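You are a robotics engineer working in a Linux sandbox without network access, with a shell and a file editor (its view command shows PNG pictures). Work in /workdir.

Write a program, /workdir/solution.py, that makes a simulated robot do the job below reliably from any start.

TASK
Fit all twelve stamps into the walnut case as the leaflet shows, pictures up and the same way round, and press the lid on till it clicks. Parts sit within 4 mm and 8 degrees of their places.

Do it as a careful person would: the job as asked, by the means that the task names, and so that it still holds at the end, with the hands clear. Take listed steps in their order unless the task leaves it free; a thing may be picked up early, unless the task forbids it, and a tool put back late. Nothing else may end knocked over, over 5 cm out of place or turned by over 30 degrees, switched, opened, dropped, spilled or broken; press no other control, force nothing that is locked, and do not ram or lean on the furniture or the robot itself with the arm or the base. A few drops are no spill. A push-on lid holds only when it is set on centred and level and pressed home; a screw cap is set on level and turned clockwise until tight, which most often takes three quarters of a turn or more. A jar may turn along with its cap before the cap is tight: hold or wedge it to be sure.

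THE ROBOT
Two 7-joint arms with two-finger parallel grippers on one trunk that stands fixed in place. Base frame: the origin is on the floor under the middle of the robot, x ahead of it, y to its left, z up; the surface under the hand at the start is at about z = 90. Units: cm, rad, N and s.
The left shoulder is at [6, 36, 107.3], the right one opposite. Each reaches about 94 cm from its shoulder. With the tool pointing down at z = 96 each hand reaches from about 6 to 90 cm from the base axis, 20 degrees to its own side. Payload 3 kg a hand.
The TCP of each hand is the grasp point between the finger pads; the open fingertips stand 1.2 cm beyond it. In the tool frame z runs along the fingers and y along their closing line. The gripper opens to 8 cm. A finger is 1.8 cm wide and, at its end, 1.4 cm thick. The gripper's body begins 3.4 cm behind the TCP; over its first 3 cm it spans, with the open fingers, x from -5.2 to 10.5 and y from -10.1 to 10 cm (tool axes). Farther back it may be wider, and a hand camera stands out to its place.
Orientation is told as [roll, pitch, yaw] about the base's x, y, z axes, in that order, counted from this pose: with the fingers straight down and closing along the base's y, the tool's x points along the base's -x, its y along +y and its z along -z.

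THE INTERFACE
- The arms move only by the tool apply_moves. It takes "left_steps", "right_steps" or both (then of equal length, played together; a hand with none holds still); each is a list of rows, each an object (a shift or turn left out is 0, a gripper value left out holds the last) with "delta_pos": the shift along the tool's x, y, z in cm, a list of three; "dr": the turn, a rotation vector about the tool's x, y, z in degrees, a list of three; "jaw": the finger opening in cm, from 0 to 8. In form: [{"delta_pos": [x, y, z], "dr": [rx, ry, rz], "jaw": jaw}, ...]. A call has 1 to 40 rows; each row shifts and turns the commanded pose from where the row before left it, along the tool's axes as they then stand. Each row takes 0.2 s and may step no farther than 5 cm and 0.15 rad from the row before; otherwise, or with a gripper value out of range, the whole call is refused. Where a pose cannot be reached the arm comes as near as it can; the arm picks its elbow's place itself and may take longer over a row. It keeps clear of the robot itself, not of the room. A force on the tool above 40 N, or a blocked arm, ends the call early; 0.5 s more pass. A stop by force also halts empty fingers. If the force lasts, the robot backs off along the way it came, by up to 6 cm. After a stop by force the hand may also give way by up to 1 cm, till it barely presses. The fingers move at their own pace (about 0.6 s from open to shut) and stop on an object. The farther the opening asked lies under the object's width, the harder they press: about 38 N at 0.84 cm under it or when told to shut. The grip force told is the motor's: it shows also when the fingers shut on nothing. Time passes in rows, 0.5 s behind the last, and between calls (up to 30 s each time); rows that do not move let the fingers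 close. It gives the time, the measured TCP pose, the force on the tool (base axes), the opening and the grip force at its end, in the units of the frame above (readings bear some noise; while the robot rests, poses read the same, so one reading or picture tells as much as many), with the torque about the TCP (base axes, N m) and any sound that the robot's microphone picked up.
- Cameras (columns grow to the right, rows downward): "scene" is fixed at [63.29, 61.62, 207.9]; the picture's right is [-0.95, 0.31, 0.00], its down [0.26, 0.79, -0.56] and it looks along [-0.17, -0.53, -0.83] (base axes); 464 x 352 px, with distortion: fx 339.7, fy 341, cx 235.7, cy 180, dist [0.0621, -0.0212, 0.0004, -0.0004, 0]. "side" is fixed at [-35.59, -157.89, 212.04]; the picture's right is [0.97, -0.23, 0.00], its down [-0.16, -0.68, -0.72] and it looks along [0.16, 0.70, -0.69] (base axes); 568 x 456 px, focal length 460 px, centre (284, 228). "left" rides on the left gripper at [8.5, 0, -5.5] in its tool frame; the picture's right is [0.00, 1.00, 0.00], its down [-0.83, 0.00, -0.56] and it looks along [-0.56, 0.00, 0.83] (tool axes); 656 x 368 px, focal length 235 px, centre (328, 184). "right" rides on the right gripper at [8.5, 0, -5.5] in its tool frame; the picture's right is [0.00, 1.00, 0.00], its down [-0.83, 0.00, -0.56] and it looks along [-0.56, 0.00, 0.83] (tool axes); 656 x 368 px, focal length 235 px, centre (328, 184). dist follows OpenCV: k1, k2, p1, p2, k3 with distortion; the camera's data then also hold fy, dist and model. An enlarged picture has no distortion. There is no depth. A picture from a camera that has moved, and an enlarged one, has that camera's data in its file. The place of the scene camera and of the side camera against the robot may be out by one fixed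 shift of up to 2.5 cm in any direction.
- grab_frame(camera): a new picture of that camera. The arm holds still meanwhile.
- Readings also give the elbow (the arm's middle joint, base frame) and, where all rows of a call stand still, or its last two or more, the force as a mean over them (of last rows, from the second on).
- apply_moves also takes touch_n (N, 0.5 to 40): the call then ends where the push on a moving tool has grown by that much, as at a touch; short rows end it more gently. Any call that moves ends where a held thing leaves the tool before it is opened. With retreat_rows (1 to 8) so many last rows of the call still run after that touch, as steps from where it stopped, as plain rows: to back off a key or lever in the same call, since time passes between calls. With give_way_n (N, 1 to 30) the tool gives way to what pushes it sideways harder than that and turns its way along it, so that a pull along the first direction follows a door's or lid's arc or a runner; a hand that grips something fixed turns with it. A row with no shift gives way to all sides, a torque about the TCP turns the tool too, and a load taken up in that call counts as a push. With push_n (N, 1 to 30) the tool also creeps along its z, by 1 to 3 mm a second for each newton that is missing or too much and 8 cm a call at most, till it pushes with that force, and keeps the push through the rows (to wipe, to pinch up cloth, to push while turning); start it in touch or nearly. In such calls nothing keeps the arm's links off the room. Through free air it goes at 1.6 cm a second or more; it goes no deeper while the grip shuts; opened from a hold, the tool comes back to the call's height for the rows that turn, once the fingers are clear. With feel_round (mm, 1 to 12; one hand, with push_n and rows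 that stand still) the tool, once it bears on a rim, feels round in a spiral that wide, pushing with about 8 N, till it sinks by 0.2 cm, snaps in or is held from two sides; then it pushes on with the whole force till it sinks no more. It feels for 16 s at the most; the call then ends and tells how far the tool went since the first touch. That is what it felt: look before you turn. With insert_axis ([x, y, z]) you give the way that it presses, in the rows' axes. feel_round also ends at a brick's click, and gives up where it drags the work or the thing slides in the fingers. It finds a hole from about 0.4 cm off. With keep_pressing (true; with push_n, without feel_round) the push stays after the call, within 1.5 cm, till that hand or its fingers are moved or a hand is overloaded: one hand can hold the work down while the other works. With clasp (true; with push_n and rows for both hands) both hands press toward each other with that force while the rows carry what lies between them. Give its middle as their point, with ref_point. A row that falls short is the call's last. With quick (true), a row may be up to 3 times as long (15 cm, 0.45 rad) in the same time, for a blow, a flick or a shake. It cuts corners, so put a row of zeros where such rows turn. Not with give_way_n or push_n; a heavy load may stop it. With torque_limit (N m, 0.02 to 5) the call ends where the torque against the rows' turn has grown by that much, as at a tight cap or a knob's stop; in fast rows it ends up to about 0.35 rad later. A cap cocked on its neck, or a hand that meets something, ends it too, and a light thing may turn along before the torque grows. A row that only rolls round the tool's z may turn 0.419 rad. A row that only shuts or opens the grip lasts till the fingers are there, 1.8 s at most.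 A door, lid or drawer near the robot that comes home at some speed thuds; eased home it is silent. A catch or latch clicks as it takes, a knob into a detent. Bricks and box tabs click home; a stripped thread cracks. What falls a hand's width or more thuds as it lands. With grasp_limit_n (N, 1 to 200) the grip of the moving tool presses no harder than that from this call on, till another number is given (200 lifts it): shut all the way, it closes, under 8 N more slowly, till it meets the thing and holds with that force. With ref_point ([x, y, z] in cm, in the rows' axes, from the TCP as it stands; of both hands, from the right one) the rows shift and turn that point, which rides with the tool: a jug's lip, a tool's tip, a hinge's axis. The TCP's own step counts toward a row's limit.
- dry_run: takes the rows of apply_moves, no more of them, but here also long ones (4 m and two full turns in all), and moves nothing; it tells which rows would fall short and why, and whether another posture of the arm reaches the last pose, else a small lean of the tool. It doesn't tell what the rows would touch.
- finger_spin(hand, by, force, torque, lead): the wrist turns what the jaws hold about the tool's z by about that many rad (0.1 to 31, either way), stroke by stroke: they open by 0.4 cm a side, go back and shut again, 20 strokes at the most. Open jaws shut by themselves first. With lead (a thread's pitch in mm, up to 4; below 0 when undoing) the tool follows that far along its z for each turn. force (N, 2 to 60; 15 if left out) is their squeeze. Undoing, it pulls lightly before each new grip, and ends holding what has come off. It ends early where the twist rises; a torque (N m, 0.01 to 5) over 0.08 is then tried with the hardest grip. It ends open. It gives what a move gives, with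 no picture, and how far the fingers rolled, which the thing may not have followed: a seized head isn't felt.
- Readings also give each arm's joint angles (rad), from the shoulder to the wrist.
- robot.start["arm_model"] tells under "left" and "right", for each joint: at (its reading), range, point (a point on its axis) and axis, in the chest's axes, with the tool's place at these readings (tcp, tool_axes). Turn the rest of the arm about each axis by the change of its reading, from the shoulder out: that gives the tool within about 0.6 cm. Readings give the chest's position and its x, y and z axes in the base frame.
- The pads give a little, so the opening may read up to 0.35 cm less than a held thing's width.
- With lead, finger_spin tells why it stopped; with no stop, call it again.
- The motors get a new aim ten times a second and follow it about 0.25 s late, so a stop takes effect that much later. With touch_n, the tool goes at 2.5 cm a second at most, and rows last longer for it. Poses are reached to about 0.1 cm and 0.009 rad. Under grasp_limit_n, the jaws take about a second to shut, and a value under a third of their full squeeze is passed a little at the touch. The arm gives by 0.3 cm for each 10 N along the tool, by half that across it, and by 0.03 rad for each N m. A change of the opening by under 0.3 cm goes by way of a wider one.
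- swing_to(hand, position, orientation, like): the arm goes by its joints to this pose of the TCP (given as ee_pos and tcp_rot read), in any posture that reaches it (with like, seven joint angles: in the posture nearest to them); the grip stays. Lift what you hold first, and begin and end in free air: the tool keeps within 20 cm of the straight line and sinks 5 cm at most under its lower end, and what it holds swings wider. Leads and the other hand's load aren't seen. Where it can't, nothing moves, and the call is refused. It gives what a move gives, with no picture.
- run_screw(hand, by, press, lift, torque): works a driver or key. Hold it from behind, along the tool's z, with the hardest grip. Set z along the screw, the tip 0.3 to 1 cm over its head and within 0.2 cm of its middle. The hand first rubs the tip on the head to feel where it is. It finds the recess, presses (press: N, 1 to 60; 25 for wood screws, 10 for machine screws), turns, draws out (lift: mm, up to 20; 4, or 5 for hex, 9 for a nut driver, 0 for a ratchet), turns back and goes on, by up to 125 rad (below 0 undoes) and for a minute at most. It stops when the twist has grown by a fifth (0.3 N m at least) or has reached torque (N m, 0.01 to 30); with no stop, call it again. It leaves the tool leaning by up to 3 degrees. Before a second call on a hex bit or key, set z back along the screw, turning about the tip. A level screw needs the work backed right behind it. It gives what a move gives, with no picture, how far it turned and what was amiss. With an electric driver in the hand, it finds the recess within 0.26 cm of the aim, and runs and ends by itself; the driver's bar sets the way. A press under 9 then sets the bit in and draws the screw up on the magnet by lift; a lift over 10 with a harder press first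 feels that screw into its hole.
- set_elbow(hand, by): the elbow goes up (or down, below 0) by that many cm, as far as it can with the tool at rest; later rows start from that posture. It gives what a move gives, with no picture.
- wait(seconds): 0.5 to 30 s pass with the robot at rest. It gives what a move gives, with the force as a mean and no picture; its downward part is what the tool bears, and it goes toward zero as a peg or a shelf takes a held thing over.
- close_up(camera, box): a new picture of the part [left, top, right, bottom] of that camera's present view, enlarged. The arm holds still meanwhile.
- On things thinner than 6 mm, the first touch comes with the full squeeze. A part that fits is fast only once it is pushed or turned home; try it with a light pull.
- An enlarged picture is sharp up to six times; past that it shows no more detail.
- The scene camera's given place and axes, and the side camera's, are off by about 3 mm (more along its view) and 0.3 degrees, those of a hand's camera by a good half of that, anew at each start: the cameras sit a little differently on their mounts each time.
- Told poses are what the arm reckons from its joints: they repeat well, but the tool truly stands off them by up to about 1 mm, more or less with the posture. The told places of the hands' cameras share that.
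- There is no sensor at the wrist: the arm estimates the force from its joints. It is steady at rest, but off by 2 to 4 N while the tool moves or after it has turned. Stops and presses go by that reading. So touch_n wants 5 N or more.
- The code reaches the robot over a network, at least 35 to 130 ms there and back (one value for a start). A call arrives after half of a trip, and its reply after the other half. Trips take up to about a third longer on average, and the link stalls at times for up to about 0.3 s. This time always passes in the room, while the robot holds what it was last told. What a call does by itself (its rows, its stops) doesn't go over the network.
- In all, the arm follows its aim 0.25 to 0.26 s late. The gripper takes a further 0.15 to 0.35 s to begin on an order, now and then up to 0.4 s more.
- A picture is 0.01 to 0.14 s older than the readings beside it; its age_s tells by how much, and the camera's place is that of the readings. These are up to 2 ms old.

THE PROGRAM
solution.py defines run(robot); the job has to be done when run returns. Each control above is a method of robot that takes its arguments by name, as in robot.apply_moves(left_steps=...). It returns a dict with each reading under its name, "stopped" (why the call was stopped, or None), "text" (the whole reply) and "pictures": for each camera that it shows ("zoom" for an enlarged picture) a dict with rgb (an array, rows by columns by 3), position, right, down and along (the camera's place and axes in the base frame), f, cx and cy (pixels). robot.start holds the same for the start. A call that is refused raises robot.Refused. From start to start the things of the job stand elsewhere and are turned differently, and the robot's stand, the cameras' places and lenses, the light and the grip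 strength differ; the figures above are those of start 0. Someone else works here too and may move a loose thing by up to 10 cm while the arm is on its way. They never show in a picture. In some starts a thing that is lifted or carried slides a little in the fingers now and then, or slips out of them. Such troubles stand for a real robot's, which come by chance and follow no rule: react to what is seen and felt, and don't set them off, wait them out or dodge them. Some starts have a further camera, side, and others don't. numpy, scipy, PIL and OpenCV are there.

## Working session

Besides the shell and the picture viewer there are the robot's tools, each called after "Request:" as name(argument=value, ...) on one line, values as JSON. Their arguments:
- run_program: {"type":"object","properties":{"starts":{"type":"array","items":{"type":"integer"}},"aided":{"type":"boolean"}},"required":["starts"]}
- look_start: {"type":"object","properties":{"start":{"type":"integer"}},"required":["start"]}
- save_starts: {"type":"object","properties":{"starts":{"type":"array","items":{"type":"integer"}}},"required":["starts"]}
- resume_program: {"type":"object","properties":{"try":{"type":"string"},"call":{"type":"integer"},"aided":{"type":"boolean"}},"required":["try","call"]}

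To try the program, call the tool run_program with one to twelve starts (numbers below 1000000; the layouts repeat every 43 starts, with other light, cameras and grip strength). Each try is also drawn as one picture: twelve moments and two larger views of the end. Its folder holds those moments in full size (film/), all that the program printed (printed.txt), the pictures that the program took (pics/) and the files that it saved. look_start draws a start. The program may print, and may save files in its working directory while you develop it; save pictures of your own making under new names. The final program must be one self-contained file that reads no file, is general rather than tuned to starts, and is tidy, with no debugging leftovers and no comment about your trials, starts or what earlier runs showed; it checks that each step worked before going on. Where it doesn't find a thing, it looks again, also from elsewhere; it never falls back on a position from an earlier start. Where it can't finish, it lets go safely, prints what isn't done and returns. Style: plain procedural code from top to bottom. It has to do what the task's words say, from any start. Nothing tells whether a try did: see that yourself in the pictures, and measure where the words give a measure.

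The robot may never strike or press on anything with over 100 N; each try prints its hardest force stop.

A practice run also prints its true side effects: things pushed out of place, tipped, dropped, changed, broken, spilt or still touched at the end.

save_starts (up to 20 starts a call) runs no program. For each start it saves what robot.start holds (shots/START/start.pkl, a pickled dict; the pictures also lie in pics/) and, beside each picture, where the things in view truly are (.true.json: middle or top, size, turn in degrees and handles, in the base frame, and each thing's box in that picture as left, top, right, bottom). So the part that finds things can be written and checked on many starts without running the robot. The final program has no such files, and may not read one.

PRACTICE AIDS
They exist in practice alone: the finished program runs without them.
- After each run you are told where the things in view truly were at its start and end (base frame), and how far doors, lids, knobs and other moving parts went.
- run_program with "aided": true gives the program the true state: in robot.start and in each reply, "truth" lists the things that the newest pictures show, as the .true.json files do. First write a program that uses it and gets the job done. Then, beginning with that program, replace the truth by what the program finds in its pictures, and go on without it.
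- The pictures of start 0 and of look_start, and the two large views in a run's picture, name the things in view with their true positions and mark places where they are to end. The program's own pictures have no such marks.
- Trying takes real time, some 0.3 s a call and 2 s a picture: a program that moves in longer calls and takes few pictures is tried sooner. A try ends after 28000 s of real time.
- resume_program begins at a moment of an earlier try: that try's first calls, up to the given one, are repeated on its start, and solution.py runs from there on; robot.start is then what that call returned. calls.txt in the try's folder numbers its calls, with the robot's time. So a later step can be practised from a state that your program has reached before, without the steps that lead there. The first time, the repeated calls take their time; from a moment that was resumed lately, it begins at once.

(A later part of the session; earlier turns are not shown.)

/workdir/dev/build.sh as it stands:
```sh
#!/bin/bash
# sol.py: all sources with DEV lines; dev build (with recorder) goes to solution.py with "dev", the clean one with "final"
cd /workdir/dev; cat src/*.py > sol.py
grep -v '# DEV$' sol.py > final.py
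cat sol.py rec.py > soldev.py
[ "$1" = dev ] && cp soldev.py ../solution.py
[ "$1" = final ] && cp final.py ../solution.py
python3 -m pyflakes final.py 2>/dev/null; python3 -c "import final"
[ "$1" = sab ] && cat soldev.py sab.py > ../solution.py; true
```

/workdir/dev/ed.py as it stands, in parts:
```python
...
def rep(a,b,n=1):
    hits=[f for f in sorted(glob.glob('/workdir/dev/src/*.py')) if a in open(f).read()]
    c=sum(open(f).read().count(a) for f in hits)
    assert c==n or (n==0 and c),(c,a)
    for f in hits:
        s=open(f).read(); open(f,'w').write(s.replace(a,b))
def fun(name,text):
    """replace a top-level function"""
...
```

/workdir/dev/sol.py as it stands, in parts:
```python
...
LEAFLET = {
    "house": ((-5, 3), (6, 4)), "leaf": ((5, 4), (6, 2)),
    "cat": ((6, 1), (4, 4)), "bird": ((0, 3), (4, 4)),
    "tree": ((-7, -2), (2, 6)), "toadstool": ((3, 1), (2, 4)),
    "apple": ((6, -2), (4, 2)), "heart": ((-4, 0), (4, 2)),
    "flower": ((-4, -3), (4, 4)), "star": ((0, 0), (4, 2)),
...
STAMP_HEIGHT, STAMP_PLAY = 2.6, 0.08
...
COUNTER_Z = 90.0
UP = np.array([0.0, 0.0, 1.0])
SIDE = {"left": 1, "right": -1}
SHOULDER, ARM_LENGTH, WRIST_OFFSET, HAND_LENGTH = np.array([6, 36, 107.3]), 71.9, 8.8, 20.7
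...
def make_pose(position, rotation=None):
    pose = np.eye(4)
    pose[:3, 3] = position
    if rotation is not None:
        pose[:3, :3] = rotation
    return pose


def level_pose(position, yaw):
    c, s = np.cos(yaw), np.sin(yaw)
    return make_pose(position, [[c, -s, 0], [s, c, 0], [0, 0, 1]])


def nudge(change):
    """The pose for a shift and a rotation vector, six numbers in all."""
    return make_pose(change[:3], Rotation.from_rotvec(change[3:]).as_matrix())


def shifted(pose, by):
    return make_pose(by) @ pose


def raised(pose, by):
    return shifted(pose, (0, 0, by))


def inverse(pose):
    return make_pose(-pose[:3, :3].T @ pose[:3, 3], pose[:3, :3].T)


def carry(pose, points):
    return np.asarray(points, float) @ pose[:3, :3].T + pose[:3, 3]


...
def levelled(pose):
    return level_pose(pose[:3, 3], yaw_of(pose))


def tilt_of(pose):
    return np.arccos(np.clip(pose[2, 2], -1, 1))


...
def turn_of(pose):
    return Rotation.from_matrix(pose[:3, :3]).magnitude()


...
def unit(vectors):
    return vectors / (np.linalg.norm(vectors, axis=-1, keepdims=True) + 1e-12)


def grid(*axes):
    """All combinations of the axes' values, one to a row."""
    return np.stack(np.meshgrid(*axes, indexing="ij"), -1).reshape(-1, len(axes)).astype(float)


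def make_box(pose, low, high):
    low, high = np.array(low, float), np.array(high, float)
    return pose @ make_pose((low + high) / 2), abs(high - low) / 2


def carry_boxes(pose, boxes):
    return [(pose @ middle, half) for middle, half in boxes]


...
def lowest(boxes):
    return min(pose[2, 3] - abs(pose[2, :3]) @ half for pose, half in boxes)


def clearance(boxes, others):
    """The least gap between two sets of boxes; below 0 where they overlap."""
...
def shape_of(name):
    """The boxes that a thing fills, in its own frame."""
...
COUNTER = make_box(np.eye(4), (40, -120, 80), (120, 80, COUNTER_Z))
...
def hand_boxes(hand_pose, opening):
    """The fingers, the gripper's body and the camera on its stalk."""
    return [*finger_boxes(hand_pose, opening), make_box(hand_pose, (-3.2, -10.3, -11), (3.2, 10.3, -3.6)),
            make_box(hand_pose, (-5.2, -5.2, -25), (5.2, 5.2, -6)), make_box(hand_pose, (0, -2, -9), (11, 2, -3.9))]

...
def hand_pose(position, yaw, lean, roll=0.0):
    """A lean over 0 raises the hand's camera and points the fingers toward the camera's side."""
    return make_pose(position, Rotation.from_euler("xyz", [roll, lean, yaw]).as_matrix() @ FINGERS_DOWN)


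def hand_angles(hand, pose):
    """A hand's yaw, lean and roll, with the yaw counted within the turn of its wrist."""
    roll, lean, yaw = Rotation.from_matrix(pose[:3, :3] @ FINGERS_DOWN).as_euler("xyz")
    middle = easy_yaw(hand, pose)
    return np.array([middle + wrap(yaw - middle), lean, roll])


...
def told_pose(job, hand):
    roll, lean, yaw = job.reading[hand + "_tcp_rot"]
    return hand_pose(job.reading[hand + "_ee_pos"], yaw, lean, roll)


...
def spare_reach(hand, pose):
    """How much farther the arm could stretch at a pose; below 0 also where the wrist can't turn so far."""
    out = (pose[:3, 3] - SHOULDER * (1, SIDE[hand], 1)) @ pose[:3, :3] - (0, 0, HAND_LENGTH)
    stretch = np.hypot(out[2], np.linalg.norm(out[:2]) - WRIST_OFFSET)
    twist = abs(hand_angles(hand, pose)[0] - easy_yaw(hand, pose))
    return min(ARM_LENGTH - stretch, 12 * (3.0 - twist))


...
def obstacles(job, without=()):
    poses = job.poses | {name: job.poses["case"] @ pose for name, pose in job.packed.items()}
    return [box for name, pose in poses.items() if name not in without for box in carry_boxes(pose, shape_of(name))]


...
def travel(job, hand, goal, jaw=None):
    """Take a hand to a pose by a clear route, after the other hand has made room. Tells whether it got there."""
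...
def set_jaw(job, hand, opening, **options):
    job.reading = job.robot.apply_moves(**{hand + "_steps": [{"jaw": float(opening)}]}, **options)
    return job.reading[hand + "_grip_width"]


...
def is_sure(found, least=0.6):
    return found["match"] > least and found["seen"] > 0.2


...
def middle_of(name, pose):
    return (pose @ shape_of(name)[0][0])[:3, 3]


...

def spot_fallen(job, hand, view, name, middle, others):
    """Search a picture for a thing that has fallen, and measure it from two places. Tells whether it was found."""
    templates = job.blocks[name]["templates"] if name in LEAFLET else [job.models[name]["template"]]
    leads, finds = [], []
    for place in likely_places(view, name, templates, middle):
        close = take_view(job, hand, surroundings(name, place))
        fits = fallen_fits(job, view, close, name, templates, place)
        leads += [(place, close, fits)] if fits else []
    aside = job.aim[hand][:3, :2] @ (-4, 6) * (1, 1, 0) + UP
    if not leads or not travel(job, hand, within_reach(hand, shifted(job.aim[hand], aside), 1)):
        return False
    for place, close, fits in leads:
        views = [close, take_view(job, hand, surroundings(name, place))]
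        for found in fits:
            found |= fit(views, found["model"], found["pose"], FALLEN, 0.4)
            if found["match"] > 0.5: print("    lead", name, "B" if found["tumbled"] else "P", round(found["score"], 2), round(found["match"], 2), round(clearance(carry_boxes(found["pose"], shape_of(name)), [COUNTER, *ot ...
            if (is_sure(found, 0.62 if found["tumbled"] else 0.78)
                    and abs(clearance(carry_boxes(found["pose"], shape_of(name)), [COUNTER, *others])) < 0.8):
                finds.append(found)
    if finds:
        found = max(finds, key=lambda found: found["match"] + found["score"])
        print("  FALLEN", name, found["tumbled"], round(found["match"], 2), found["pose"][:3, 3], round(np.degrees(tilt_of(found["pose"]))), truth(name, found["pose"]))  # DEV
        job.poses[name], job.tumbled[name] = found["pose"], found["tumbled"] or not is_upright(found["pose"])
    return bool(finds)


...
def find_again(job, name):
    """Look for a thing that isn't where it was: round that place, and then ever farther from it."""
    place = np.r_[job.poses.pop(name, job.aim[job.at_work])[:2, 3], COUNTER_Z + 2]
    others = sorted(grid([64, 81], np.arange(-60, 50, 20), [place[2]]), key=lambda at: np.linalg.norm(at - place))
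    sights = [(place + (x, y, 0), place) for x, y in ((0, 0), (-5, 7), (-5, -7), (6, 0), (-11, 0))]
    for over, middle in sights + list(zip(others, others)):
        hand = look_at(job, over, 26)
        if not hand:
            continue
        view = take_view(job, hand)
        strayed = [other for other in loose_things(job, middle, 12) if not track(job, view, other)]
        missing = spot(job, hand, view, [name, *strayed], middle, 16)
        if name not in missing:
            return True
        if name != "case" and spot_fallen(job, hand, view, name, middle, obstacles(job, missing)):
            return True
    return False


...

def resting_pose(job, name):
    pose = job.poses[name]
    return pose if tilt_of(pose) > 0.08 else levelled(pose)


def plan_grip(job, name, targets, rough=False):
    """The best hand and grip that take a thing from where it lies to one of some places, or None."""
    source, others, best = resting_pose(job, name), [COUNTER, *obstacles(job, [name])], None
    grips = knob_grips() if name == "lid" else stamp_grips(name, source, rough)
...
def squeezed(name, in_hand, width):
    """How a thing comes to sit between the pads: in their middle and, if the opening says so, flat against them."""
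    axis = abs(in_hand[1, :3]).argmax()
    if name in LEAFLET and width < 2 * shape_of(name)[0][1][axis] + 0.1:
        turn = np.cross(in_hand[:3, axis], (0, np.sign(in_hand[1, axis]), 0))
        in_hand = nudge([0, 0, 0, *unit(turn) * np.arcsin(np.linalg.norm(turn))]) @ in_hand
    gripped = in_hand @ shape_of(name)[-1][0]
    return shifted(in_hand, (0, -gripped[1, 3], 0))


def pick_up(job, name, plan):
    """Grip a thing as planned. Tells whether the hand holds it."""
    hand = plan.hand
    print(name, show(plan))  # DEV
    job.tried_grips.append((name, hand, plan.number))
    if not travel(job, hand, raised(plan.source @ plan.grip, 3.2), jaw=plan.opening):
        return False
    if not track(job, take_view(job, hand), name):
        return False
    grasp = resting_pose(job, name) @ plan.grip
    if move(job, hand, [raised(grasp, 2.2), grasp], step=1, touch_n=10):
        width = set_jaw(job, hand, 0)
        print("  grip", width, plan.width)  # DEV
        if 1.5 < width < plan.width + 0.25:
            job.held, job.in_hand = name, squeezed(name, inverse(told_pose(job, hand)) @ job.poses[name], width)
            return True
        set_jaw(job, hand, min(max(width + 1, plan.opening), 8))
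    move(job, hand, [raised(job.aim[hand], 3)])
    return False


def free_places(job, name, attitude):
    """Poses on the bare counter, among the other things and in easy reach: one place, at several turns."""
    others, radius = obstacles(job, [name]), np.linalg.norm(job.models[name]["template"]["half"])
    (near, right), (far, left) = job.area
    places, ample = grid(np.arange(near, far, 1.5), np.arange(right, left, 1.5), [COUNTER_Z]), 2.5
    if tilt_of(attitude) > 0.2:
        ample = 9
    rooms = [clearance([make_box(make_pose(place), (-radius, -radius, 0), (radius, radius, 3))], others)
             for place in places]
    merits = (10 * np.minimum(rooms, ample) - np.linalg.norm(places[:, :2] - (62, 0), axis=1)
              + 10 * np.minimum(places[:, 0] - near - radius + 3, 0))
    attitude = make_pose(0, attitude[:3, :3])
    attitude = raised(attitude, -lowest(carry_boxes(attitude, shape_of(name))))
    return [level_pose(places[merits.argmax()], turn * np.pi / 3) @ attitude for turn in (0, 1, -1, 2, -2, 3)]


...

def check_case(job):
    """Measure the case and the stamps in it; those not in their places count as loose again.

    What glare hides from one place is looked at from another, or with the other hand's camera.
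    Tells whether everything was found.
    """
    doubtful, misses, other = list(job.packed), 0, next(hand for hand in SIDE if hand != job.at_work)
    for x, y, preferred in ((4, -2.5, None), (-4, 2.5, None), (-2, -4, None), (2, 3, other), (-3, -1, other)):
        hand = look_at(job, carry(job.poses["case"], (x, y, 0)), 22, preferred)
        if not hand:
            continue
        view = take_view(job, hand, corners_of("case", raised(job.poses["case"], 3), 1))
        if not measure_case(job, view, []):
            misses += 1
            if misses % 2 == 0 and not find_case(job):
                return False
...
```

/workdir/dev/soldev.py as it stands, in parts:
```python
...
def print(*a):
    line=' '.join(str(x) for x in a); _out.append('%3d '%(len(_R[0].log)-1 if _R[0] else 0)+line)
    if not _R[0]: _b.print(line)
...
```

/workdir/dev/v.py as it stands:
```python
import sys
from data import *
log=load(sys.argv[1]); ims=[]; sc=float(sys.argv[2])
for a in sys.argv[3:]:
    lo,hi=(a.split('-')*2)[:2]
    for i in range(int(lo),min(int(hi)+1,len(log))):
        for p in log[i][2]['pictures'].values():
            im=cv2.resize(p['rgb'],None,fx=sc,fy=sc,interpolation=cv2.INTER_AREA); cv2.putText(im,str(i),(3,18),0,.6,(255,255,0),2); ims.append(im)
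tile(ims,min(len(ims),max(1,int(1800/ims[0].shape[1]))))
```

View /tmp/m.png

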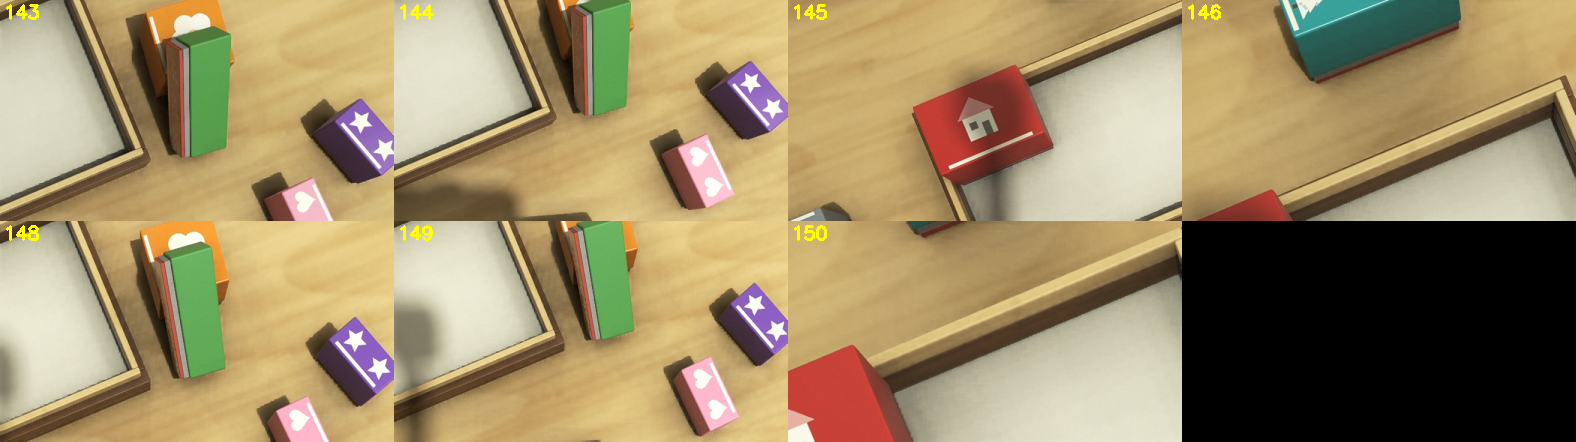

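```bash
cd /workdir/dev; cat ed.py; cat > /tmp/e.py <<'E'
from ed import *
rep('''def spot_fallen(job, hand, view, name, middle, others):''','''def is_borne(job, name, pose, unsure):
    """Whether a thing that lay so would rest on something, and not be inside what is surely there."""
    boxes = carry_boxes(pose, shape_of(name))
    return (clearance(boxes, [COUNTER, *obstacles(job)]) < 0.8
            and clearance(boxes, [COUNTER, *obstacles(job, unsure)]) > -0.8)


def spot_fallen(job, hand, view, name, middle, unsure):''')
rep('''            if found["match"] > 0.5: print("    lead", name, "B" if found["tumbled"] else "P", round(found["score"], 2), round(found["match"], 2), round(clearance(carry_boxes(found["pose"], shape_of(name)), [COUNTER, *others]), 2),''','''            if found["match"] > 0.6: print("    lead", name, "B" if found["tumbled"] else "P", round(found["score"], 2), round(found["match"], 2), round(clearance(carry_boxes(found["pose"], shape_of(name)), [COUNTER, *obstacles(job)]), 2),''')
rep('''            if (is_sure(found, 0.62 if found["tumbled"] else 0.78)
                    and abs(clearance(carry_boxes(found["pose"], shape_of(name)), [COUNTER, *others])) < 0.8):
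                finds.append(found)''','''            least_match, least_seen = (0.62, 0.3) if found["tumbled"] else (max(0.78, 1.4 - found["score"]), 0.7)
            if found["match"] > least_match and found["seen"] > least_seen and is_borne(job, name, found["pose"], unsure):
                finds.append(found)''')
rep('spot_fallen(job, hand, view, name, middle, obstacles(job, missing))','spot_fallen(job, hand, view, name, middle, missing)')
rep('''def shifted(pose, by):''','''def turn_between(direction, other):
    """The least turn that lays one unit vector along another, either way round."""
    axis = np.cross(direction, other) * np.sign(np.dot(direction, other))
    return nudge([0, 0, 0, *unit(axis) * np.arcsin(min(np.linalg.norm(axis), 1))])


def shifted(pose, by):''')
fun('resting_pose','''def resting_pose(job, name):
    """A thing's pose, set flat if it lies nearly so."""
    pose = job.poses[name]
    if not job.tumbled[name]:
        return pose if tilt_of(pose) > 0.08 else levelled(pose)
    middle, turn = middle_of(name, pose), turn_between(pose[:3, abs(pose[2, :3]).argmax()], UP)
    return pose if turn_of(turn) > 0.2 else shifted(turn @ shifted(pose, -middle), middle)
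''')
rep('''        turn = np.cross(in_hand[:3, axis], (0, np.sign(in_hand[1, axis]), 0))
        in_hand = nudge([0, 0, 0, *unit(turn) * np.arcsin(np.linalg.norm(turn))]) @ in_hand
''','''        in_hand = turn_between(in_hand[:3, axis], (0, 1, 0)) @ in_hand
''')
rep('''    grasp = resting_pose(job, name) @ plan.grip
''','''    source = resting_pose(job, name)
    grasp = source @ plan.grip
''')
rep('inverse(told_pose(job, hand)) @ job.poses[name], width)','inverse(told_pose(job, hand)) @ source, width)')
fun('free_places','''def free_places(job, name, attitude):
    """Poses on the bare counter, among the other things and in easy reach: a snug place and a roomy one."""
    others, radius = obstacles(job, [name]), np.linalg.norm(job.models[name]["template"]["half"])
    (near, right), (far, left) = job.area
    places = grid(np.arange(near, far, 1.5), np.arange(right, left, 1.5), [COUNTER_Z])
    rooms = [clearance([make_box(make_pose(place), (-radius, -radius, 0), (radius, radius, 3))], others)
             for place in places]
    stretch = np.linalg.norm(abs(places[:, :2]) - SHOULDER[:2], axis=1)
    drawbacks = (0.1 * np.linalg.norm(places[:, :2] - (62, 0), axis=1) + np.maximum(stretch - 72, 0)
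                 + np.maximum(near + radius - 3 - places[:, 0], 0))
    attitude = make_pose(0, attitude[:3, :3])
    attitude = raised(attitude, -lowest(carry_boxes(attitude, shape_of(name))))
    return [level_pose(places[np.argmax(np.minimum(rooms, ample) - drawbacks)], turn * np.pi / 3) @ attitude
            for ample in (2.5, 9) for turn in (0, 1, -1, 2, -2, 3)]
''')
rep('''def check_case(job):''','''def is_covered(job, name):
    """Whether a loose thing lies on a packed stamp."""
    over = carry_boxes(raised(job.poses["case"] @ job.packed[name], STAMP_HEIGHT), shape_of(name))
    return clearance(over, obstacles(job, ["case", *job.packed])) < -0.4


def check_case(job):''')
rep('''    doubtful, misses, other = list(job.packed), 0, next(hand for hand in SIDE if hand != job.at_work)
''','''    doubtful = [name for name in job.packed if not is_covered(job, name)]
    misses, other = 0, next(hand for hand in SIDE if hand != job.at_work)
''')
E
./p /tmp/e.py; cat > sab.py <<'E'

_rng=np.random.default_rng(int(_time.time()*1000)%100000); _done=set(); _moved=set()
def _drop(job,plan):
    name,hand=job.held,plan.hand; case=job.poses['case']
    mode=_rng.choice(MODES) if name!='lid' else _rng.choice(['case','slot'])
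    for _ in range(400):
        yaw,lean,_r=hand_angles(hand,plan.target@plan.grip); yaw+=_rng.uniform(-1,1)
        xy=carry(case,(_rng.uniform(-10,10),_rng.uniform(-7,7),0))
        if mode=='slot': xy=plan.target[:3,3]+_rng.uniform(-1.2,1.2,3)*_rng.choice([.2,1]); yaw=hand_angles(hand,plan.target@plan.grip)[0]+_rng.uniform(-.1,.1)
        if mode=='stamp':
            c=[n for n in LEAFLET if n in job.poses and n!=name]+['lid']
            xy=job.poses[_rng.choice(c)][:3,3]+_rng.uniform(-2.5,2.5,3)
        if mode=='side': xy=np.array([_rng.uniform(64,84),_rng.uniform(-25,25),0]); lean+=.8; yaw+=_rng.uniform(-2,2)
        p=hand_pose(0,yaw,lean); p=shifted(p,xy-(p@job.in_hand)[:3,3])
        body=carry_boxes(p@job.in_hand,shape_of(name))+hand_boxes(p,8)
        p=raised(p,(94.3 if mode=='slot' else 95)-lowest(body))
        if spare_reach(hand,p)>2 and clearance(hand_boxes(p,8),obstacles(job,[name]))>1 and lean>-.65 and xy[0]>60: break
    print('DROP',name,mode,xy[:2])
    if travel(job,hand,p):
        set_jaw(job,hand,min(8,plan.width+1)); set_jaw(job,hand,0)
    return False
def _due(name,p):
    due=name not in _done and _rng.random()<p; _done.add(name); return due
_insert,_press=insert,press_on
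def insert(job,plan):
    if _rng.random()<PCASE:
        job.poses['case']=job.poses['case']@level_pose((*_rng.uniform(-6,6,2),0),_rng.uniform(-.2,.2)); print('DROP: case belief moved')
    return _drop(job,plan) if _due(job.held,PDROP(len(job.packed))) else _insert(job,plan)
def press_on(job,plan): return _drop(job,plan) if _due('lid',1) else _press(job,plan)
MODES=['case','case','case','slot','slot','stamp','side']; PCASE=.04; PDROP=lambda n: .15 if n<5 else .5
E
./build.sh sab
```

```text
import glob
def rep(a,b,n=1):
    hits=[f for f in sorted(glob.glob('/workdir/dev/src/*.py')) if a in open(f).read()]
    c=sum(open(f).read().count(a) for f in hits)
    assert c==n or (n==0 and c),(c,a)
    for f in hits:
        s=open(f).read(); open(f,'w').write(s.replace(a,b))
def fun(name,text):
    """replace a top-level function"""
    import re
    for f in sorted(glob.glob('/workdir/dev/src/*.py')):
        s=open(f).read(); m=re.search(r'^def %s\(.*?(?=\n\n\n|\n*\Z)'%name,s,re.S|re.M)
        if m:
            new=s[:m.start()]+text.strip('\n')+s[m.end():]
            if not text.strip(): new=new.replace('\n\n\n\n\n\n','\n\n\n').rstrip('\n')+'\n'
            open(f,'w').write(new); return
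    raise KeyError(name)
```

Request:
run_program(starts=[23,24,25,27,99,69,111,107], aided=true)

```text
start 23: the program ran to its end; ended at 947 s after 632 calls; force stops 0; side effects: none; picture: runs/024_start23/film.png
truly, at the start (base frame, cm): walnut stamp case middle [78.7, -2.2, 91.0], turned -97.0 degrees; house stamp middle [66.5, -13.9, 91.3], turned -36.0 degrees; bird stamp middle [80.7, -21.6, 91.3], turned -39.0 degrees; leaf stamp middle [59.7, 15.7, 91.3], turned 67.0 degrees; toadstool stamp middle [65.4, 6.3, 91.3], turned 85.0 degrees; cat stamp middle [80.7, 23.6, 91.3], turned -60.0 degrees; tree stamp middle [60.0, -25.1, 91.3], turned -14.0 degrees; heart stamp middle [69.0, -21.6, 91.3], turned 27.0 degrees; star stamp middle [68.5, -36.0, 91.3], turned -175.0 degrees; flower stamp middle [80.8, -37.9, 91.3], turned 179.0 degrees; cup stamp middle [78.0, 16.3, 91.3], turned 0.0 degrees; apple stamp middle [59.9, 7.9, 91.3], turned 57.0 degrees; cloud stamp middle [65.5, 19.9, 91.3], turned 164.0 degrees; stamp case lid middle [64.4, -52.7, 92.2], turned -93.0 degrees
truly, at the end (base frame, cm): walnut stamp case middle [78.7, -2.3, 91.0], turned -100.0 degrees; house stamp middle [82.6, 2.1, 91.9], turned -100.0 degrees; bird stamp middle [81.7, -2.8, 91.9], turned -101.0 degrees; leaf stamp middle [81.8, -8.0, 91.9], turned -100.0 degrees; toadstool stamp middle [79.2, -5.5, 91.9], turned -100.0 degrees; cat stamp middle [78.7, -8.5, 91.9], turned -100.0 degrees; tree stamp middle [78.1, 5.0, 91.9], turned -100.0 degrees; heart stamp middle [79.5, 1.7, 91.9], turned -101.0 degrees; star stamp middle [78.8, -2.2, 91.9], turned -101.0 degrees; flower stamp middle [76.6, 2.3, 91.9], turned -100.0 degrees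; cup stamp middle [75.8, -2.6, 91.9], turned -100.0 degrees; apple stamp middle [75.8, -8.0, 91.9], turned -100.0 degrees; cloud stamp middle [73.7, -7.4, 91.9], turned -101.0 degrees; stamp case lid middle [74.7, -5.3, 95.0], turned -142.0 degrees; pen barrel middle [75.0, -67.0, 95.5], turned -90.0 degrees; trim ring middle [75.0, -73.0, 94.0], turned -90.0 degrees
truly, parts that move: left stock cupboard door turns from 0 (shut) to 108 (open) degrees: 0 at the start, 0 to 0 on the way, 0 at the end
real 1169 cpu 308 packed 12 632 Not done: the lid has not clicked

start 24: the program ran to its end; ended at 628 s after 401 calls; force stops 0; side effects: stamp star on the floor; picture: runs/024_start24/film.png
truly, at the start (base frame, cm): walnut stamp case middle [79.0, -4.0, 91.0], turned -88.0 degrees; house stamp middle [61.5, -26.7, 91.3], turned 173.0 degrees; bird stamp middle [68.7, -1.1, 91.3], turned 65.0 degrees; leaf stamp middle [74.5, 16.6, 91.3], turned 153.0 degrees; toadstool stamp middle [58.9, -2.6, 91.3], turned 73.0 degrees; cat stamp middle [74.7, 9.3, 91.3], turned -177.0 degrees; tree stamp middle [75.9, -28.3, 91.3], turned -121.0 degrees; heart stamp middle [75.7, -18.1, 91.3], turned 91.0 degrees; star stamp middle [82.9, -26.0, 91.3], turned 41.0 degrees; flower stamp middle [80.9, -17.7, 91.3], turned -164.0 degrees; cup stamp middle [66.0, 6.5, 91.3], turned -102.0 degrees; apple stamp middle [66.8, 19.9, 91.3], turned 62.0 degrees; cloud stamp middle [60.9, -8.2, 91.3], turned -27.0 degrees; stamp case lid middle [86.5, -44.0, 92.2], turned 126.0 degrees
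truly, at the end (base frame, cm): walnut stamp case middle [79.1, -3.9, 91.0], turned -89.0 degrees; house stamp middle [82.1, 1.2, 91.9], turned -89.0 degrees; bird stamp middle [82.2, -3.7, 91.9], turned -89.0 degrees; leaf stamp middle [83.3, -8.9, 91.9], turned -89.0 degrees; toadstool stamp middle [80.3, -7.0, 91.9], turned -89.0 degrees; cat stamp middle [80.4, -10.0, 91.9], turned -89.0 degrees; tree stamp middle [77.0, 3.1, 91.9], turned -89.0 degrees; heart stamp middle [79.1, 0.2, 91.9], turned -88.0 degrees; star stamp middle [36.3, 55.8, 1.0], turned 100.0 degrees; flower stamp middle [76.1, 0.1, 91.9], turned -89.0 degrees; cup stamp middle [66.0, 6.5, 91.3], turned -102.0 degrees; apple stamp middle [77.5, -10.0, 91.9], turned -89.0 degrees; cloud stamp middle [60.9, -8.2, 91.3], turned -27.0 degrees; stamp case lid middle [86.5, -44.0, 92.2], turned 126.0 degrees; pen barrel middle [75.0, -67.0, 95.5], turned -90.0 degrees; ink refill middle [75.0, -79.0, 96.7], turned -90.0 degrees
truly, parts that move: right stock cupboard door turns from 0 (shut) to 108 (open) degrees: 0 at the start, 0 to 0 on the way, 0 at the end; left stock cupboard door turns from 0 (shut) to 108 (open) degrees: 0 at the start, 0 to 0 on the way, 0 at the end
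real 759 cpu 139 packed 9 401 Not done: the lid is off; not packed: star, cup, cloud

start 25: the program ran to its end; ended at 1225 s after 748 calls; force stops 0; side effects: none; picture: runs/024_start25/film.png
truly, at the start (base frame, cm): walnut stamp case middle [78.3, -3.6, 91.0], turned -90.0 degrees; house stamp middle [79.2, -16.7, 91.3], turned -13.0 degrees; bird stamp middle [70.6, -20.5, 91.3], turned 163.0 degrees; leaf stamp middle [71.9, 21.8, 91.3], turned 1.0 degrees; toadstool stamp middle [60.3, 14.8, 91.3], turned 82.0 degrees; cat stamp middle [84.0, 24.9, 91.3], turned 58.0 degrees; tree stamp middle [82.6, -23.3, 91.3], turned 127.0 degrees; heart stamp middle [63.1, -28.6, 91.3], turned -87.0 degrees; star stamp middle [61.8, 0.0, 91.3], turned -81.0 degrees; flower stamp middle [82.0, -30.3, 91.3], turned 57.0 degrees; cup stamp middle [83.2, 11.4, 91.3], turned -140.0 degrees; apple stamp middle [59.4, -7.0, 91.3], turned -62.0 degrees; cloud stamp middle [61.0, 8.0, 91.3], turned -105.0 degrees; stamp case lid middle [76.8, -49.6, 92.2], turned -53.0 degrees
truly, at the end (base frame, cm): walnut stamp case middle [78.4, -3.5, 91.0], turned -90.0 degrees; house stamp middle [81.5, 1.6, 91.9], turned -90.0 degrees; bird stamp middle [81.5, -3.4, 91.9], turned -90.0 degrees; leaf stamp middle [82.5, -8.6, 91.9], turned -90.0 degrees; toadstool stamp middle [79.6, -6.6, 91.9], turned -90.0 degrees; cat stamp middle [79.6, -9.6, 91.9], turned -90.0 degrees; tree stamp middle [76.4, 3.5, 91.9], turned -90.0 degrees; heart stamp middle [78.6, 0.6, 91.9], turned -90.0 degrees; star stamp middle [78.6, -3.5, 91.9], turned -90.0 degrees; flower stamp middle [75.5, 0.6, 91.9], turned -90.0 degrees; cup stamp middle [75.5, -4.4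, 91.9], turned -92.0 degrees; apple stamp middle [76.7, -9.6, 91.9], turned -90.0 degrees; cloud stamp middle [74.5, -9.5, 91.9], turned -89.0 degrees; stamp case lid middle [78.4, -3.5, 93.6], turned -90.0 degrees; pen barrel middle [75.0, -67.0, 95.5], turned -90.0 degrees; ink refill middle [75.0, -79.0, 96.7], turned -90.0 degrees
truly, parts that move: left stock cupboard door turns from 0 (shut) to 108 (open) degrees: 0 at the start, 0 to 0 on the way, 0 at the end
real 1294 cpu 306 packed 12 748 All twelve stamps are in their places and the lid has clicked.

start 27: the program ran to its end; ended at 976 s after 585 calls; force stops 0; side effects: none; picture: runs/024_start27/film.png
truly, at the start (base frame, cm): walnut stamp case middle [74.3, -6.8, 91.0], turned -74.0 degrees; house stamp middle [60.8, -22.2, 91.3], turned 179.0 degrees; bird stamp middle [80.4, -23.8, 91.3], turned 157.0 degrees; leaf stamp middle [61.6, -5.9, 91.3], turned 60.0 degrees; toadstool stamp middle [70.6, 25.7, 91.3], turned 106.0 degrees; cat stamp middle [80.6, 18.8, 91.3], turned -79.0 degrees; tree stamp middle [72.8, -30.5, 91.3], turned -91.0 degrees; heart stamp middle [68.3, -20.6, 91.3], turned 24.0 degrees; star stamp middle [82.7, -32.8, 91.3], turned 140.0 degrees; flower stamp middle [61.8, -16.1, 91.3], turned -83.0 degrees; cup stamp middle [69.3, 8.7, 91.3], turned 58.0 degrees; apple stamp middle [61.4, 19.4, 91.3], turned 41.0 degrees; cloud stamp middle [87.0, 26.3, 91.3], turned 164.0 degrees; stamp case lid middle [72.2, -48.9, 92.2], turned 73.0 degrees; pen barrel middle [75.0, -67.0, 95.5], turned -90.0 degrees
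truly, at the end (base frame, cm): walnut stamp case middle [74.6, -6.5, 91.0], turned -73.0 degrees; house stamp middle [76.1, -0.8, 91.9], turned -73.0 degrees; bird stamp middle [77.5, -5.5, 91.9], turned -73.0 degrees; leaf stamp middle [80.0, -10.1, 91.9], turned -73.0 degrees; toadstool stamp middle [76.6, -9.2, 91.9], turned -72.0 degrees; cat stamp middle [77.5, -12.0, 91.9], turned -73.0 degrees; tree stamp middle [70.7, -0.3, 91.9], turned -73.0 degrees; heart stamp middle [73.6, -2.6, 91.9], turned -73.0 degrees; star stamp middle [74.8, -6.6, 91.9], turned -73.0 degrees; flower stamp middle [70.6, -3.4, 91.9], turned -73.0 degrees; cup stamp middle [72.1, -8.1, 91.9], turned -73.0 degrees; apple stamp middle [74.7, -12.8, 91.9], turned -73.0 degrees; cloud stamp middle [72.7, -13.4, 91.9], turned -71.0 degrees; stamp case lid middle [70.1, 1.4, 94.4], turned 136.0 degrees; pen barrel middle [75.0, -67.0, 95.5], turned -90.0 degrees; ink refill middle [75.0, -79.0, 96.7], turned -90.0 degrees
truly, parts that move: right stock cupboard door turns from 0 (shut) to 108 (open) degrees: 0 at the start, 0 to 0 on the way, 0 at the end; left stock cupboard door turns from 0 (shut) to 108 (open) degrees: 0 at the start, 0 to 0 on the way, 0 at the end
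real 1052 cpu 223 packed 12 585 Not done: the lid has not clicked

start 99: the program ran to its end; ended at 831 s after 489 calls; force stops 0; side effects: none; picture: runs/024_start99/film.png
truly, at the start (base frame, cm): walnut stamp case middle [66.5, 1.1, 91.0], turned -9.0 degrees; house stamp middle [60.9, -13.3, 91.3], turned 84.0 degrees; bird stamp middle [68.3, -44.2, 91.3], turned 94.0 degrees; leaf stamp middle [59.5, 19.2, 91.3], turned -59.0 degrees; toadstool stamp middle [67.8, 29.3, 91.3], turned 130.0 degrees; cat stamp middle [81.9, 17.6, 91.3], turned 148.0 degrees; tree stamp middle [69.2, -12.6, 91.3], turned 66.0 degrees; heart stamp middle [68.7, -20.9, 91.3], turned 125.0 degrees; star stamp middle [81.8, 6.8, 91.3], turned 83.0 degrees; flower stamp middle [62.8, -20.6, 91.3], turned -99.0 degrees; cup stamp middle [67.1, 21.5, 91.3], turned 48.0 degrees; apple stamp middle [60.1, 28.4, 91.3], turned -117.0 degrees; cloud stamp middle [74.7, 29.3, 91.3], turned 72.0 degrees; stamp case lid middle [87.8, -36.4, 92.2], turned -144.0 degrees; pen barrel middle [75.0, -62.0, 95.5], turned -90.0 degrees
truly, at the end (base frame, cm): walnut stamp case middle [66.3, 1.4, 91.0], turned -8.0 degrees; house stamp middle [61.8, 5.1, 91.9], turned -8.0 degrees; bird stamp middle [66.6, 4.4, 91.9], turned -8.0 degrees; leaf stamp middle [71.9, 4.7, 91.9], turned -8.0 degrees; toadstool stamp middle [69.5, 2.1, 91.9], turned -8.0 degrees; cat stamp middle [72.5, 1.6, 91.9], turned -8.0 degrees; tree stamp middle [59.1, 0.5, 91.9], turned -8.0 degrees; heart stamp middle [62.3, 2.1, 91.9], turned -9.0 degrees; star stamp middle [66.4, 1.5, 91.9], turned -8.0 degrees; flower stamp middle [61.8, -0.9, 91.9], turned -9.0 degrees; cup stamp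 middle [66.7, -1.6, 91.9], turned -8.0 degrees; apple stamp middle [72.1, -1.3, 91.9], turned -8.0 degrees; cloud stamp middle [71.6, -3.4, 91.9], turned -9.0 degrees; stamp case lid middle [68.3, -1.0, 94.9], turned 164.0 degrees; ink refill middle [75.0, -74.0, 96.7], turned -90.0 degrees; trim ring middle [75.0, -68.0, 94.0], turned -90.0 degrees
truly, parts that move: left stock cupboard door turns from 0 (shut) to 108 (open) degrees: 0 at the start, 0 to 0 on the way, 0 at the end; right stock cupboard door turns from 0 (shut) to 108 (open) degrees: 0 at the start, 0 to 0 on the way, 0 at the end
real 935 cpu 172 packed 12 489 Not done: the lid has not clicked

start 69: the program ran to its end; ended at 913 s after 562 calls; force stops 0; side effects: none; picture: runs/024_start69/film.png
truly, at the start (base frame, cm): walnut stamp case middle [75.0, -20.1, 91.0], turned -72.0 degrees; house stamp middle [92.7, -44.8, 91.3], turned 124.0 degrees; bird stamp middle [84.8, -39.0, 91.3], turned -81.0 degrees; leaf stamp middle [75.0, -2.9, 91.3], turned 112.0 degrees; toadstool stamp middle [84.0, -5.9, 91.3], turned 78.0 degrees; cat stamp middle [78.7, 8.1, 91.3], turned 24.0 degrees; tree stamp middle [77.5, -40.2, 91.3], turned 154.0 degrees; heart stamp middle [70.1, -42.1, 91.3], turned 30.0 degrees; star stamp middle [62.3, -31.3, 91.3], turned -126.0 degrees; flower stamp middle [68.1, -2.2, 91.3], turned 42.0 degrees; cup stamp middle [62.0, -16.4, 91.3], turned 66.0 degrees; apple stamp middle [62.3, -4.1, 91.3], turned 97.0 degrees; cloud stamp middle [83.1, 0.3, 91.3], turned -45.0 degrees; stamp case lid middle [70.2, -56.6, 92.2], turned -174.0 degrees
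truly, at the end (base frame, cm): walnut stamp case middle [75.2, -19.9, 91.0], turned -71.0 degrees; house stamp middle [76.5, -14.1, 91.9], turned -71.0 degrees; bird stamp middle [78.1, -18.8, 91.9], turned -72.0 degrees; leaf stamp middle [80.7, -23.4, 91.9], turned -71.0 degrees; toadstool stamp middle [77.3, -22.5, 91.9], turned -72.0 degrees; cat stamp middle [78.2, -25.3, 91.9], turned -72.0 degrees; tree stamp middle [71.1, -13.9, 91.9], turned -71.0 degrees; heart stamp middle [74.0, -16.0, 91.9], turned -71.0 degrees; star stamp middle [75.3, -19.8, 91.9], turned -72.0 degrees; flower stamp middle [71.1, -17.0, 91.9], turned -71.0 degrees; cup stamp middle [72.7, -21.7, 91.9], turned -71.0 degrees; apple stamp middle [75.4, -26.2, 91.9], turned -72.0 degrees; cloud stamp middle [73.3, -26.8, 91.9], turned -72.0 degrees; stamp case lid middle [77.7, -17.4, 94.7], turned -62.0 degrees; pen barrel middle [75.0, -77.0, 95.5], turned -90.0 degrees; pen parts block middle [75.0, -83.0, 92.2], turned -90.0 degrees
truly, parts that move: left stock cupboard door turns from 0 (shut) to 108 (open) degrees: 0 at the start, 0 to 0 on the way, 0 at the end
real 1003 cpu 193 packed 12 562 Not done: the lid has not clicked

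start 111: the program ran to its end; ended at 698 s after 449 calls; force stops 0; side effects: none; picture: runs/024_start111/film.png
truly, at the start (base frame, cm): walnut stamp case middle [78.3, -3.6, 91.0], turned -90.0 degrees; house stamp middle [79.2, -16.7, 91.3], turned -13.0 degrees; bird stamp middle [70.6, -20.5, 91.3], turned 163.0 degrees; leaf stamp middle [71.9, 21.8, 91.3], turned 1.0 degrees; toadstool stamp middle [60.3, 14.8, 91.3], turned 82.0 degrees; cat stamp middle [84.0, 24.9, 91.3], turned 58.0 degrees; tree stamp middle [82.6, -23.3, 91.3], turned 127.0 degrees; heart stamp middle [63.1, -28.6, 91.3], turned -87.0 degrees; star stamp middle [61.8, 0.0, 91.3], turned -81.0 degrees; flower stamp middle [82.0, -30.3, 91.3], turned 57.0 degrees; cup stamp middle [83.2, 11.4, 91.3], turned -140.0 degrees; apple stamp middle [59.4, -7.0, 91.3], turned -62.0 degrees; cloud stamp middle [61.0, 8.0, 91.3], turned -105.0 degrees; stamp case lid middle [76.8, -49.6, 92.2], turned -53.0 degrees
truly, at the end (base frame, cm): walnut stamp case middle [78.4, -3.6, 91.0], turned -89.0 degrees; house stamp middle [81.4, 1.5, 91.9], turned -89.0 degrees; bird stamp middle [81.4, -3.5, 91.9], turned -89.0 degrees; leaf stamp middle [82.5, -8.6, 91.9], turned -89.0 degrees; toadstool stamp middle [79.6, -6.7, 91.9], turned -90.0 degrees; cat stamp middle [79.6, -9.7, 91.9], turned -89.0 degrees; tree stamp middle [76.4, 3.4, 91.9], turned -89.0 degrees; heart stamp middle [63.1, -28.6, 91.3], turned -87.0 degrees; star stamp middle [61.8, 0.0, 91.3], turned -81.0 degrees; flower stamp middle [82.0, -30.3, 91.3], turned 57.0 degrees; cup stamp middle [83.2, 11.4, 91.3], turned -140.0 degrees; apple stamp middle [76.9, -2.5, 91.6], turned 85.0 degrees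; cloud stamp middle [61.0, 8.0, 91.3], turned -105.0 degrees; stamp case lid middle [76.8, -49.6, 92.2], turned -53.0 degrees; pen barrel middle [75.0, -67.0, 95.5], turned -90.0 degrees; pen parts block middle [75.0, -73.0, 92.2], turned -90.0 degrees
truly, parts that move: left stock cupboard door turns from 0 (shut) to 108 (open) degrees: 0 at the start, 0 to 0 on the way, 0 at the end
real 895 cpu 199 packed 6 449 Not done: the lid is off; not packed: apple, heart, flower, star, cup, cloud

start 107: the program ran to its end; ended at 398 s after 293 calls; force stops 0; side effects: none; picture: runs/024_start107/film.png
truly, at the start (base frame, cm): walnut stamp case middle [75.9, -2.1, 91.0], turned -80.0 degrees; house stamp middle [65.2, -20.3, 91.3], turned 100.0 degrees; bird stamp middle [62.4, 6.8, 91.3], turned -82.0 degrees; leaf stamp middle [61.1, -3.3, 91.3], turned -37.0 degrees; toadstool stamp middle [73.9, -17.0, 91.3], turned -120.0 degrees; cat stamp middle [77.8, 14.3, 91.3], turned -89.0 degrees; tree stamp middle [62.5, -12.1, 91.3], turned 179.0 degrees; heart stamp middle [87.9, -32.4, 91.3], turned 165.0 degrees; star stamp middle [64.2, -29.1, 91.3], turned 116.0 degrees; flower stamp middle [77.5, -22.8, 91.3], turned -164.0 degrees; cup stamp middle [91.6, 23.4, 91.3], turned 50.0 degrees; apple stamp middle [63.1, 18.4, 91.3], turned 52.0 degrees; cloud stamp middle [66.9, 13.2, 91.3], turned -164.0 degrees; stamp case lid middle [74.9, -53.5, 92.2], turned -14.0 degrees
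truly, at the end (base frame, cm): walnut stamp case middle [76.0, -2.1, 91.0], turned -80.0 degrees; house stamp middle [78.1, 3.4, 91.9], turned -80.0 degrees; bird stamp middle [79.0, -1.5, 91.9], turned -80.0 degrees; leaf stamp middle [80.9, -6.4, 91.9], turned -80.0 degrees; toadstool stamp middle [77.7, -5.0, 91.9], turned -79.0 degrees; cat stamp middle [78.2, -7.9, 91.9], turned -80.0 degrees; tree stamp middle [72.8, 4.5, 91.9], turned -80.0 degrees; heart stamp middle [87.9, -32.4, 91.3], turned 165.0 degrees; star stamp middle [64.2, -29.1, 91.3], turned 116.0 degrees; flower stamp middle [77.5, -22.8, 91.3], turned -164.0 degrees; cup stamp middle [91.6, 23.4, 91.3], turned 50.0 degrees; apple stamp middle [75.6, -1.8, 91.6], turned 95.0 degrees; cloud stamp middle [66.9, 13.2, 91.3], turned -164.0 degrees; stamp case lid middle [74.9, -53.5, 92.2], turned -14.0 degrees; pen barrel middle [75.0, -67.0, 95.5], turned -90.0 degrees; ink refill middle [75.0, -79.0, 96.7], turned -90.0 degrees
truly, parts that move: left stock cupboard door turns from 0 (shut) to 108 (open) degrees: 0 at the start, 0 to 0 on the way, 0 at the end
real 574 cpu 131 packed 6 293 Not done: the lid is off; not packed: apple, heart, flower, star, cup, cloud
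```

```bash
cd /workdir/dev; for s in 23 24 25 27 99 69 111 107; do echo -n "$s: "; ./d 024_start$s | grep -E "DROP" | awk '{printf "%s %s %s; ",$1,$3,$4}'; echo; done; ./d 024_start69 | sed -n '/DROP lid/,$p' | grep -v -E "MISS"| head -24 | cut -c1-150;  ./d 024_start99 | sed -n '/DROP lid/,$p' | grep -v -E "MISS"| head -12 | cut -c1-150
```

```text
23: 122 toadstool slot; 174 flower slot; 221 case belief; 221 star slot; 502 lid case; 
24: 48 case belief; 125 toadstool case; 186 heart case; 259 star stamp; 
25: 122 tree case; 186 toadstool case; 354 apple case; 559 case belief; 606 star case; 673 cup slot; 709 lid case; 
27: 44 leaf side; 145 cat case; 205 case belief; 243 toadstool side; 324 apple slot; 465 cloud slot; 479 lid case; 
99: 124 toadstool case; 144 case belief; 269 cup stamp; 324 cloud case; 364 lid case; 
69: 51 house case; 87 case belief; 184 toadstool case; 266 star case; 303 cup case; 424 lid slot; 
111: 55 case belief; 116 bird slot; 182 toadstool slot; 276 apple side; 
107: 126 apple case; 
424 DROP lid slot [76.16 -18.75]
432 spot lid .71 [70.81 -2.6] .0 .99
437 lead lid P .79 .97 -1.87 15 err [-.02 .04 .04] true tilt 15
437 lead lid P .78 .97 -1.87 15 err [-.02 .04 .04] true tilt 15
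437 lead lid P .76 .97 -1.87 15 err [-.02 .04 .04] true tilt 15
440 spot lid .72 [74.77 -4.36] .0 .99
446 UNWOUND [-1.10, .82, 1.61, 1.72, -.85, 1.4, -2.83]
448 lead lid P .77 .97 -1.91 15 err [0 .02 -.02] true tilt 15
451 UNWOUND [-1.10, .82, 1.61, 1.72, -.85, 1.4, -2.83]
454 spot lid .71 [67.95 -2.6] .0 .99
455 spot lid .71 [64.87 -2.6] .0 .99
456 spot lid .71 [64.87 -3.92] .0 .99
465 lead lid P .78 .97 -1.93 15 err [0 .04 -.06] true tilt 15
465 lead lid P .77 .97 -1.93 15 err [0 .04 -.06] true tilt 15
465 lead lid P .76 .97 -1.93 15 err [0 .04 -.06] true tilt 15
468 UNWOUND [-1.10, .81, 1.60, 1.72, -.84, 1.4, -2.84]
471 spot lid .74 [64.43 -23.94] .0 .99
472 spot lid .74 [63.55 -21.3] .0 .99
473 spot lid .73 [64.87 -25.26] .0 .99
482 lead lid P .77 .97 -1.92 15 err [0 .03 -.04] true tilt 15
482 lead lid P .76 .97 -1.92 15 err [0 .03 -.04] true tilt 15
482 lead lid P .76 .97 -1.92 15 err [0 .03 -.04] true tilt 15
485 UNWOUND [-1.10, .82, 1.61, 1.72, -.85, 1.39, -2.83]
488 spot lid .73 [64. -22.64] .0 .99
364 DROP lid case [67.84 .57]
372 spot lid .69 [66.07 16.41] .0 .99
377 lead lid P .73 .98 -1.94 16 err [-.07 .03 .03] true tilt 16
380 spot lid .68 [72.45 15.97] .0 .99
389 spot lid .7 [73.11 16.19] .0 .99
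390 spot lid .7 [75.97 12.67] .0 .99
391 spot lid .7 [72.01 16.63] .0 .99
405 lead lid P .72 .98 -1.97 16 err [-.07 .05 0] true tilt 16
408 spot lid .71 [82.1 3.3] .0 .99
409 spot lid .71 [81.88 7.92] .0 .99
410 spot lid .7 [81.66 13.42] .0 .99
416 spot lid .71 [69.06 22.2] .0 .99
```

```bash
cd /workdir/dev; ./d 024_start107 | sed -n '/DROP apple/,$p' | grep -v -E "MISS"| head -24 | cut -c1-130; echo;  ./d 024_start111 | sed -n '/DROP apple/,$p' | grep -v -E "MISS"| head -24 | cut -c1-130; python3 v.py 024_start107 0.45 130-160
```

```text
126 DROP apple case [72.84 2.96]
133 track cloud .96 .99 [-.16 -.15 -.02] 
144 track cloud 1.0 .99 [-.05 .01 -.01] 
154 track cloud .99 .99 [.03 -.07 -.01] 
164 track cloud .0 .0 [0 0 .] 
174 track cloud .99 .99 [-.08 0 -.01] 
204 track cup .8 1.0 [-.15 -.11 -.04] 
210 lead apple P .53 .62 -1.86 0 err [-8.84 14.88 -.3] true tilt 90
210 lead apple P .46 .63 -1.86 0 err [-8.84 14.87 -.3] true tilt 90
214 track cloud 1.0 .99 [.05 .12 .03] 
220 lead apple P .5 .61 -1.91 6 err [-8.89 14.77 -.24] true tilt 90
220 lead apple P .5 .61 -1.91 5 err [-8.9 14.77 -.24] true tilt 90
220 lead apple P .49 .61 -1.91 6 err [-8.9 14.77 -.24] true tilt 90
223 track flower .98 .99 [-.12 -.22 -.01] 
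232 track star .96 .99 [.02 .01 .03] 
256 track heart .97 .99 [.12 -.08 .01] 
265 track star .76 .99 [-.03 -.12 .01] 
274 track lid .97 .92 [.01 .01 0] 
283 UNWOUND [-1.09, .69, 1.53, 1.73, -.76, 1.34, -2.48]
292 UNWOUND [-.48, .22, .66, 1.71, -.24, 1.23, -1.75]
293 Not done: the lid is off; not packed: apple, heart, flower, star, cup, cloud

276 DROP apple side [76.54 3.29]
283 track cup .68 1.0 [-.2 .02 -.09] 
291 lead apple P .71 .6 -1.86 2 err [-15.26 2.48 -.31] true tilt 90
291 lead apple P .7 .62 -1.87 3 err [-15.27 2.47 -.32] true tilt 90
294 track cup .69 1.0 [.03 -.02 -.08] 
303 track cup .69 .98 [.07 .14 -.07] 
312 lead apple P .7 .61 -1.83 10 err [-15.46 2.45 -.41] true tilt 90
312 lead apple P .7 .61 -1.83 11 err [-15.48 2.47 -.42] true tilt 90
312 lead apple P .68 .61 -1.83 11 err [-15.48 2.45 -.42] true tilt 90
314 track cup .69 1.0 [-.06 -.02 -.03] 
325 track cup .45 .12 [-.55 .05 0] 
335 track cup .73 1.0 [-.01 .04 -.03] 
346 track star .98 .99 [-.1 -.03 .05] 
346 track cloud .99 .99 [-.09 -.03 .04] 
357 track cup .7 1.0 [-.02 -.21 -.03] 
376 track flower .96 .99 [-.02 .03 .05] 
385 track heart .92 .99 [0 -.02 .02] 
408 track flower .97 .99 [.07 -.08 .03] 
408 track lid .9 1.0 [.01 .03 .02] 
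416 track heart .95 .99 [.03 -.06 0] 
425 track lid .92 .83 [.01 -.03 -.03] 
434 UNWOUND [-1.10, .67, 1.53, 1.74, -.75, 1.32, -2.48]
443 UNWOUND [-1.10, .68, 1.53, 1.74, -.75, 1.33, -2.49]
448 UNWOUND [-.48, .22, .66, 1.70, -.25, 1.23, -1.74]
```

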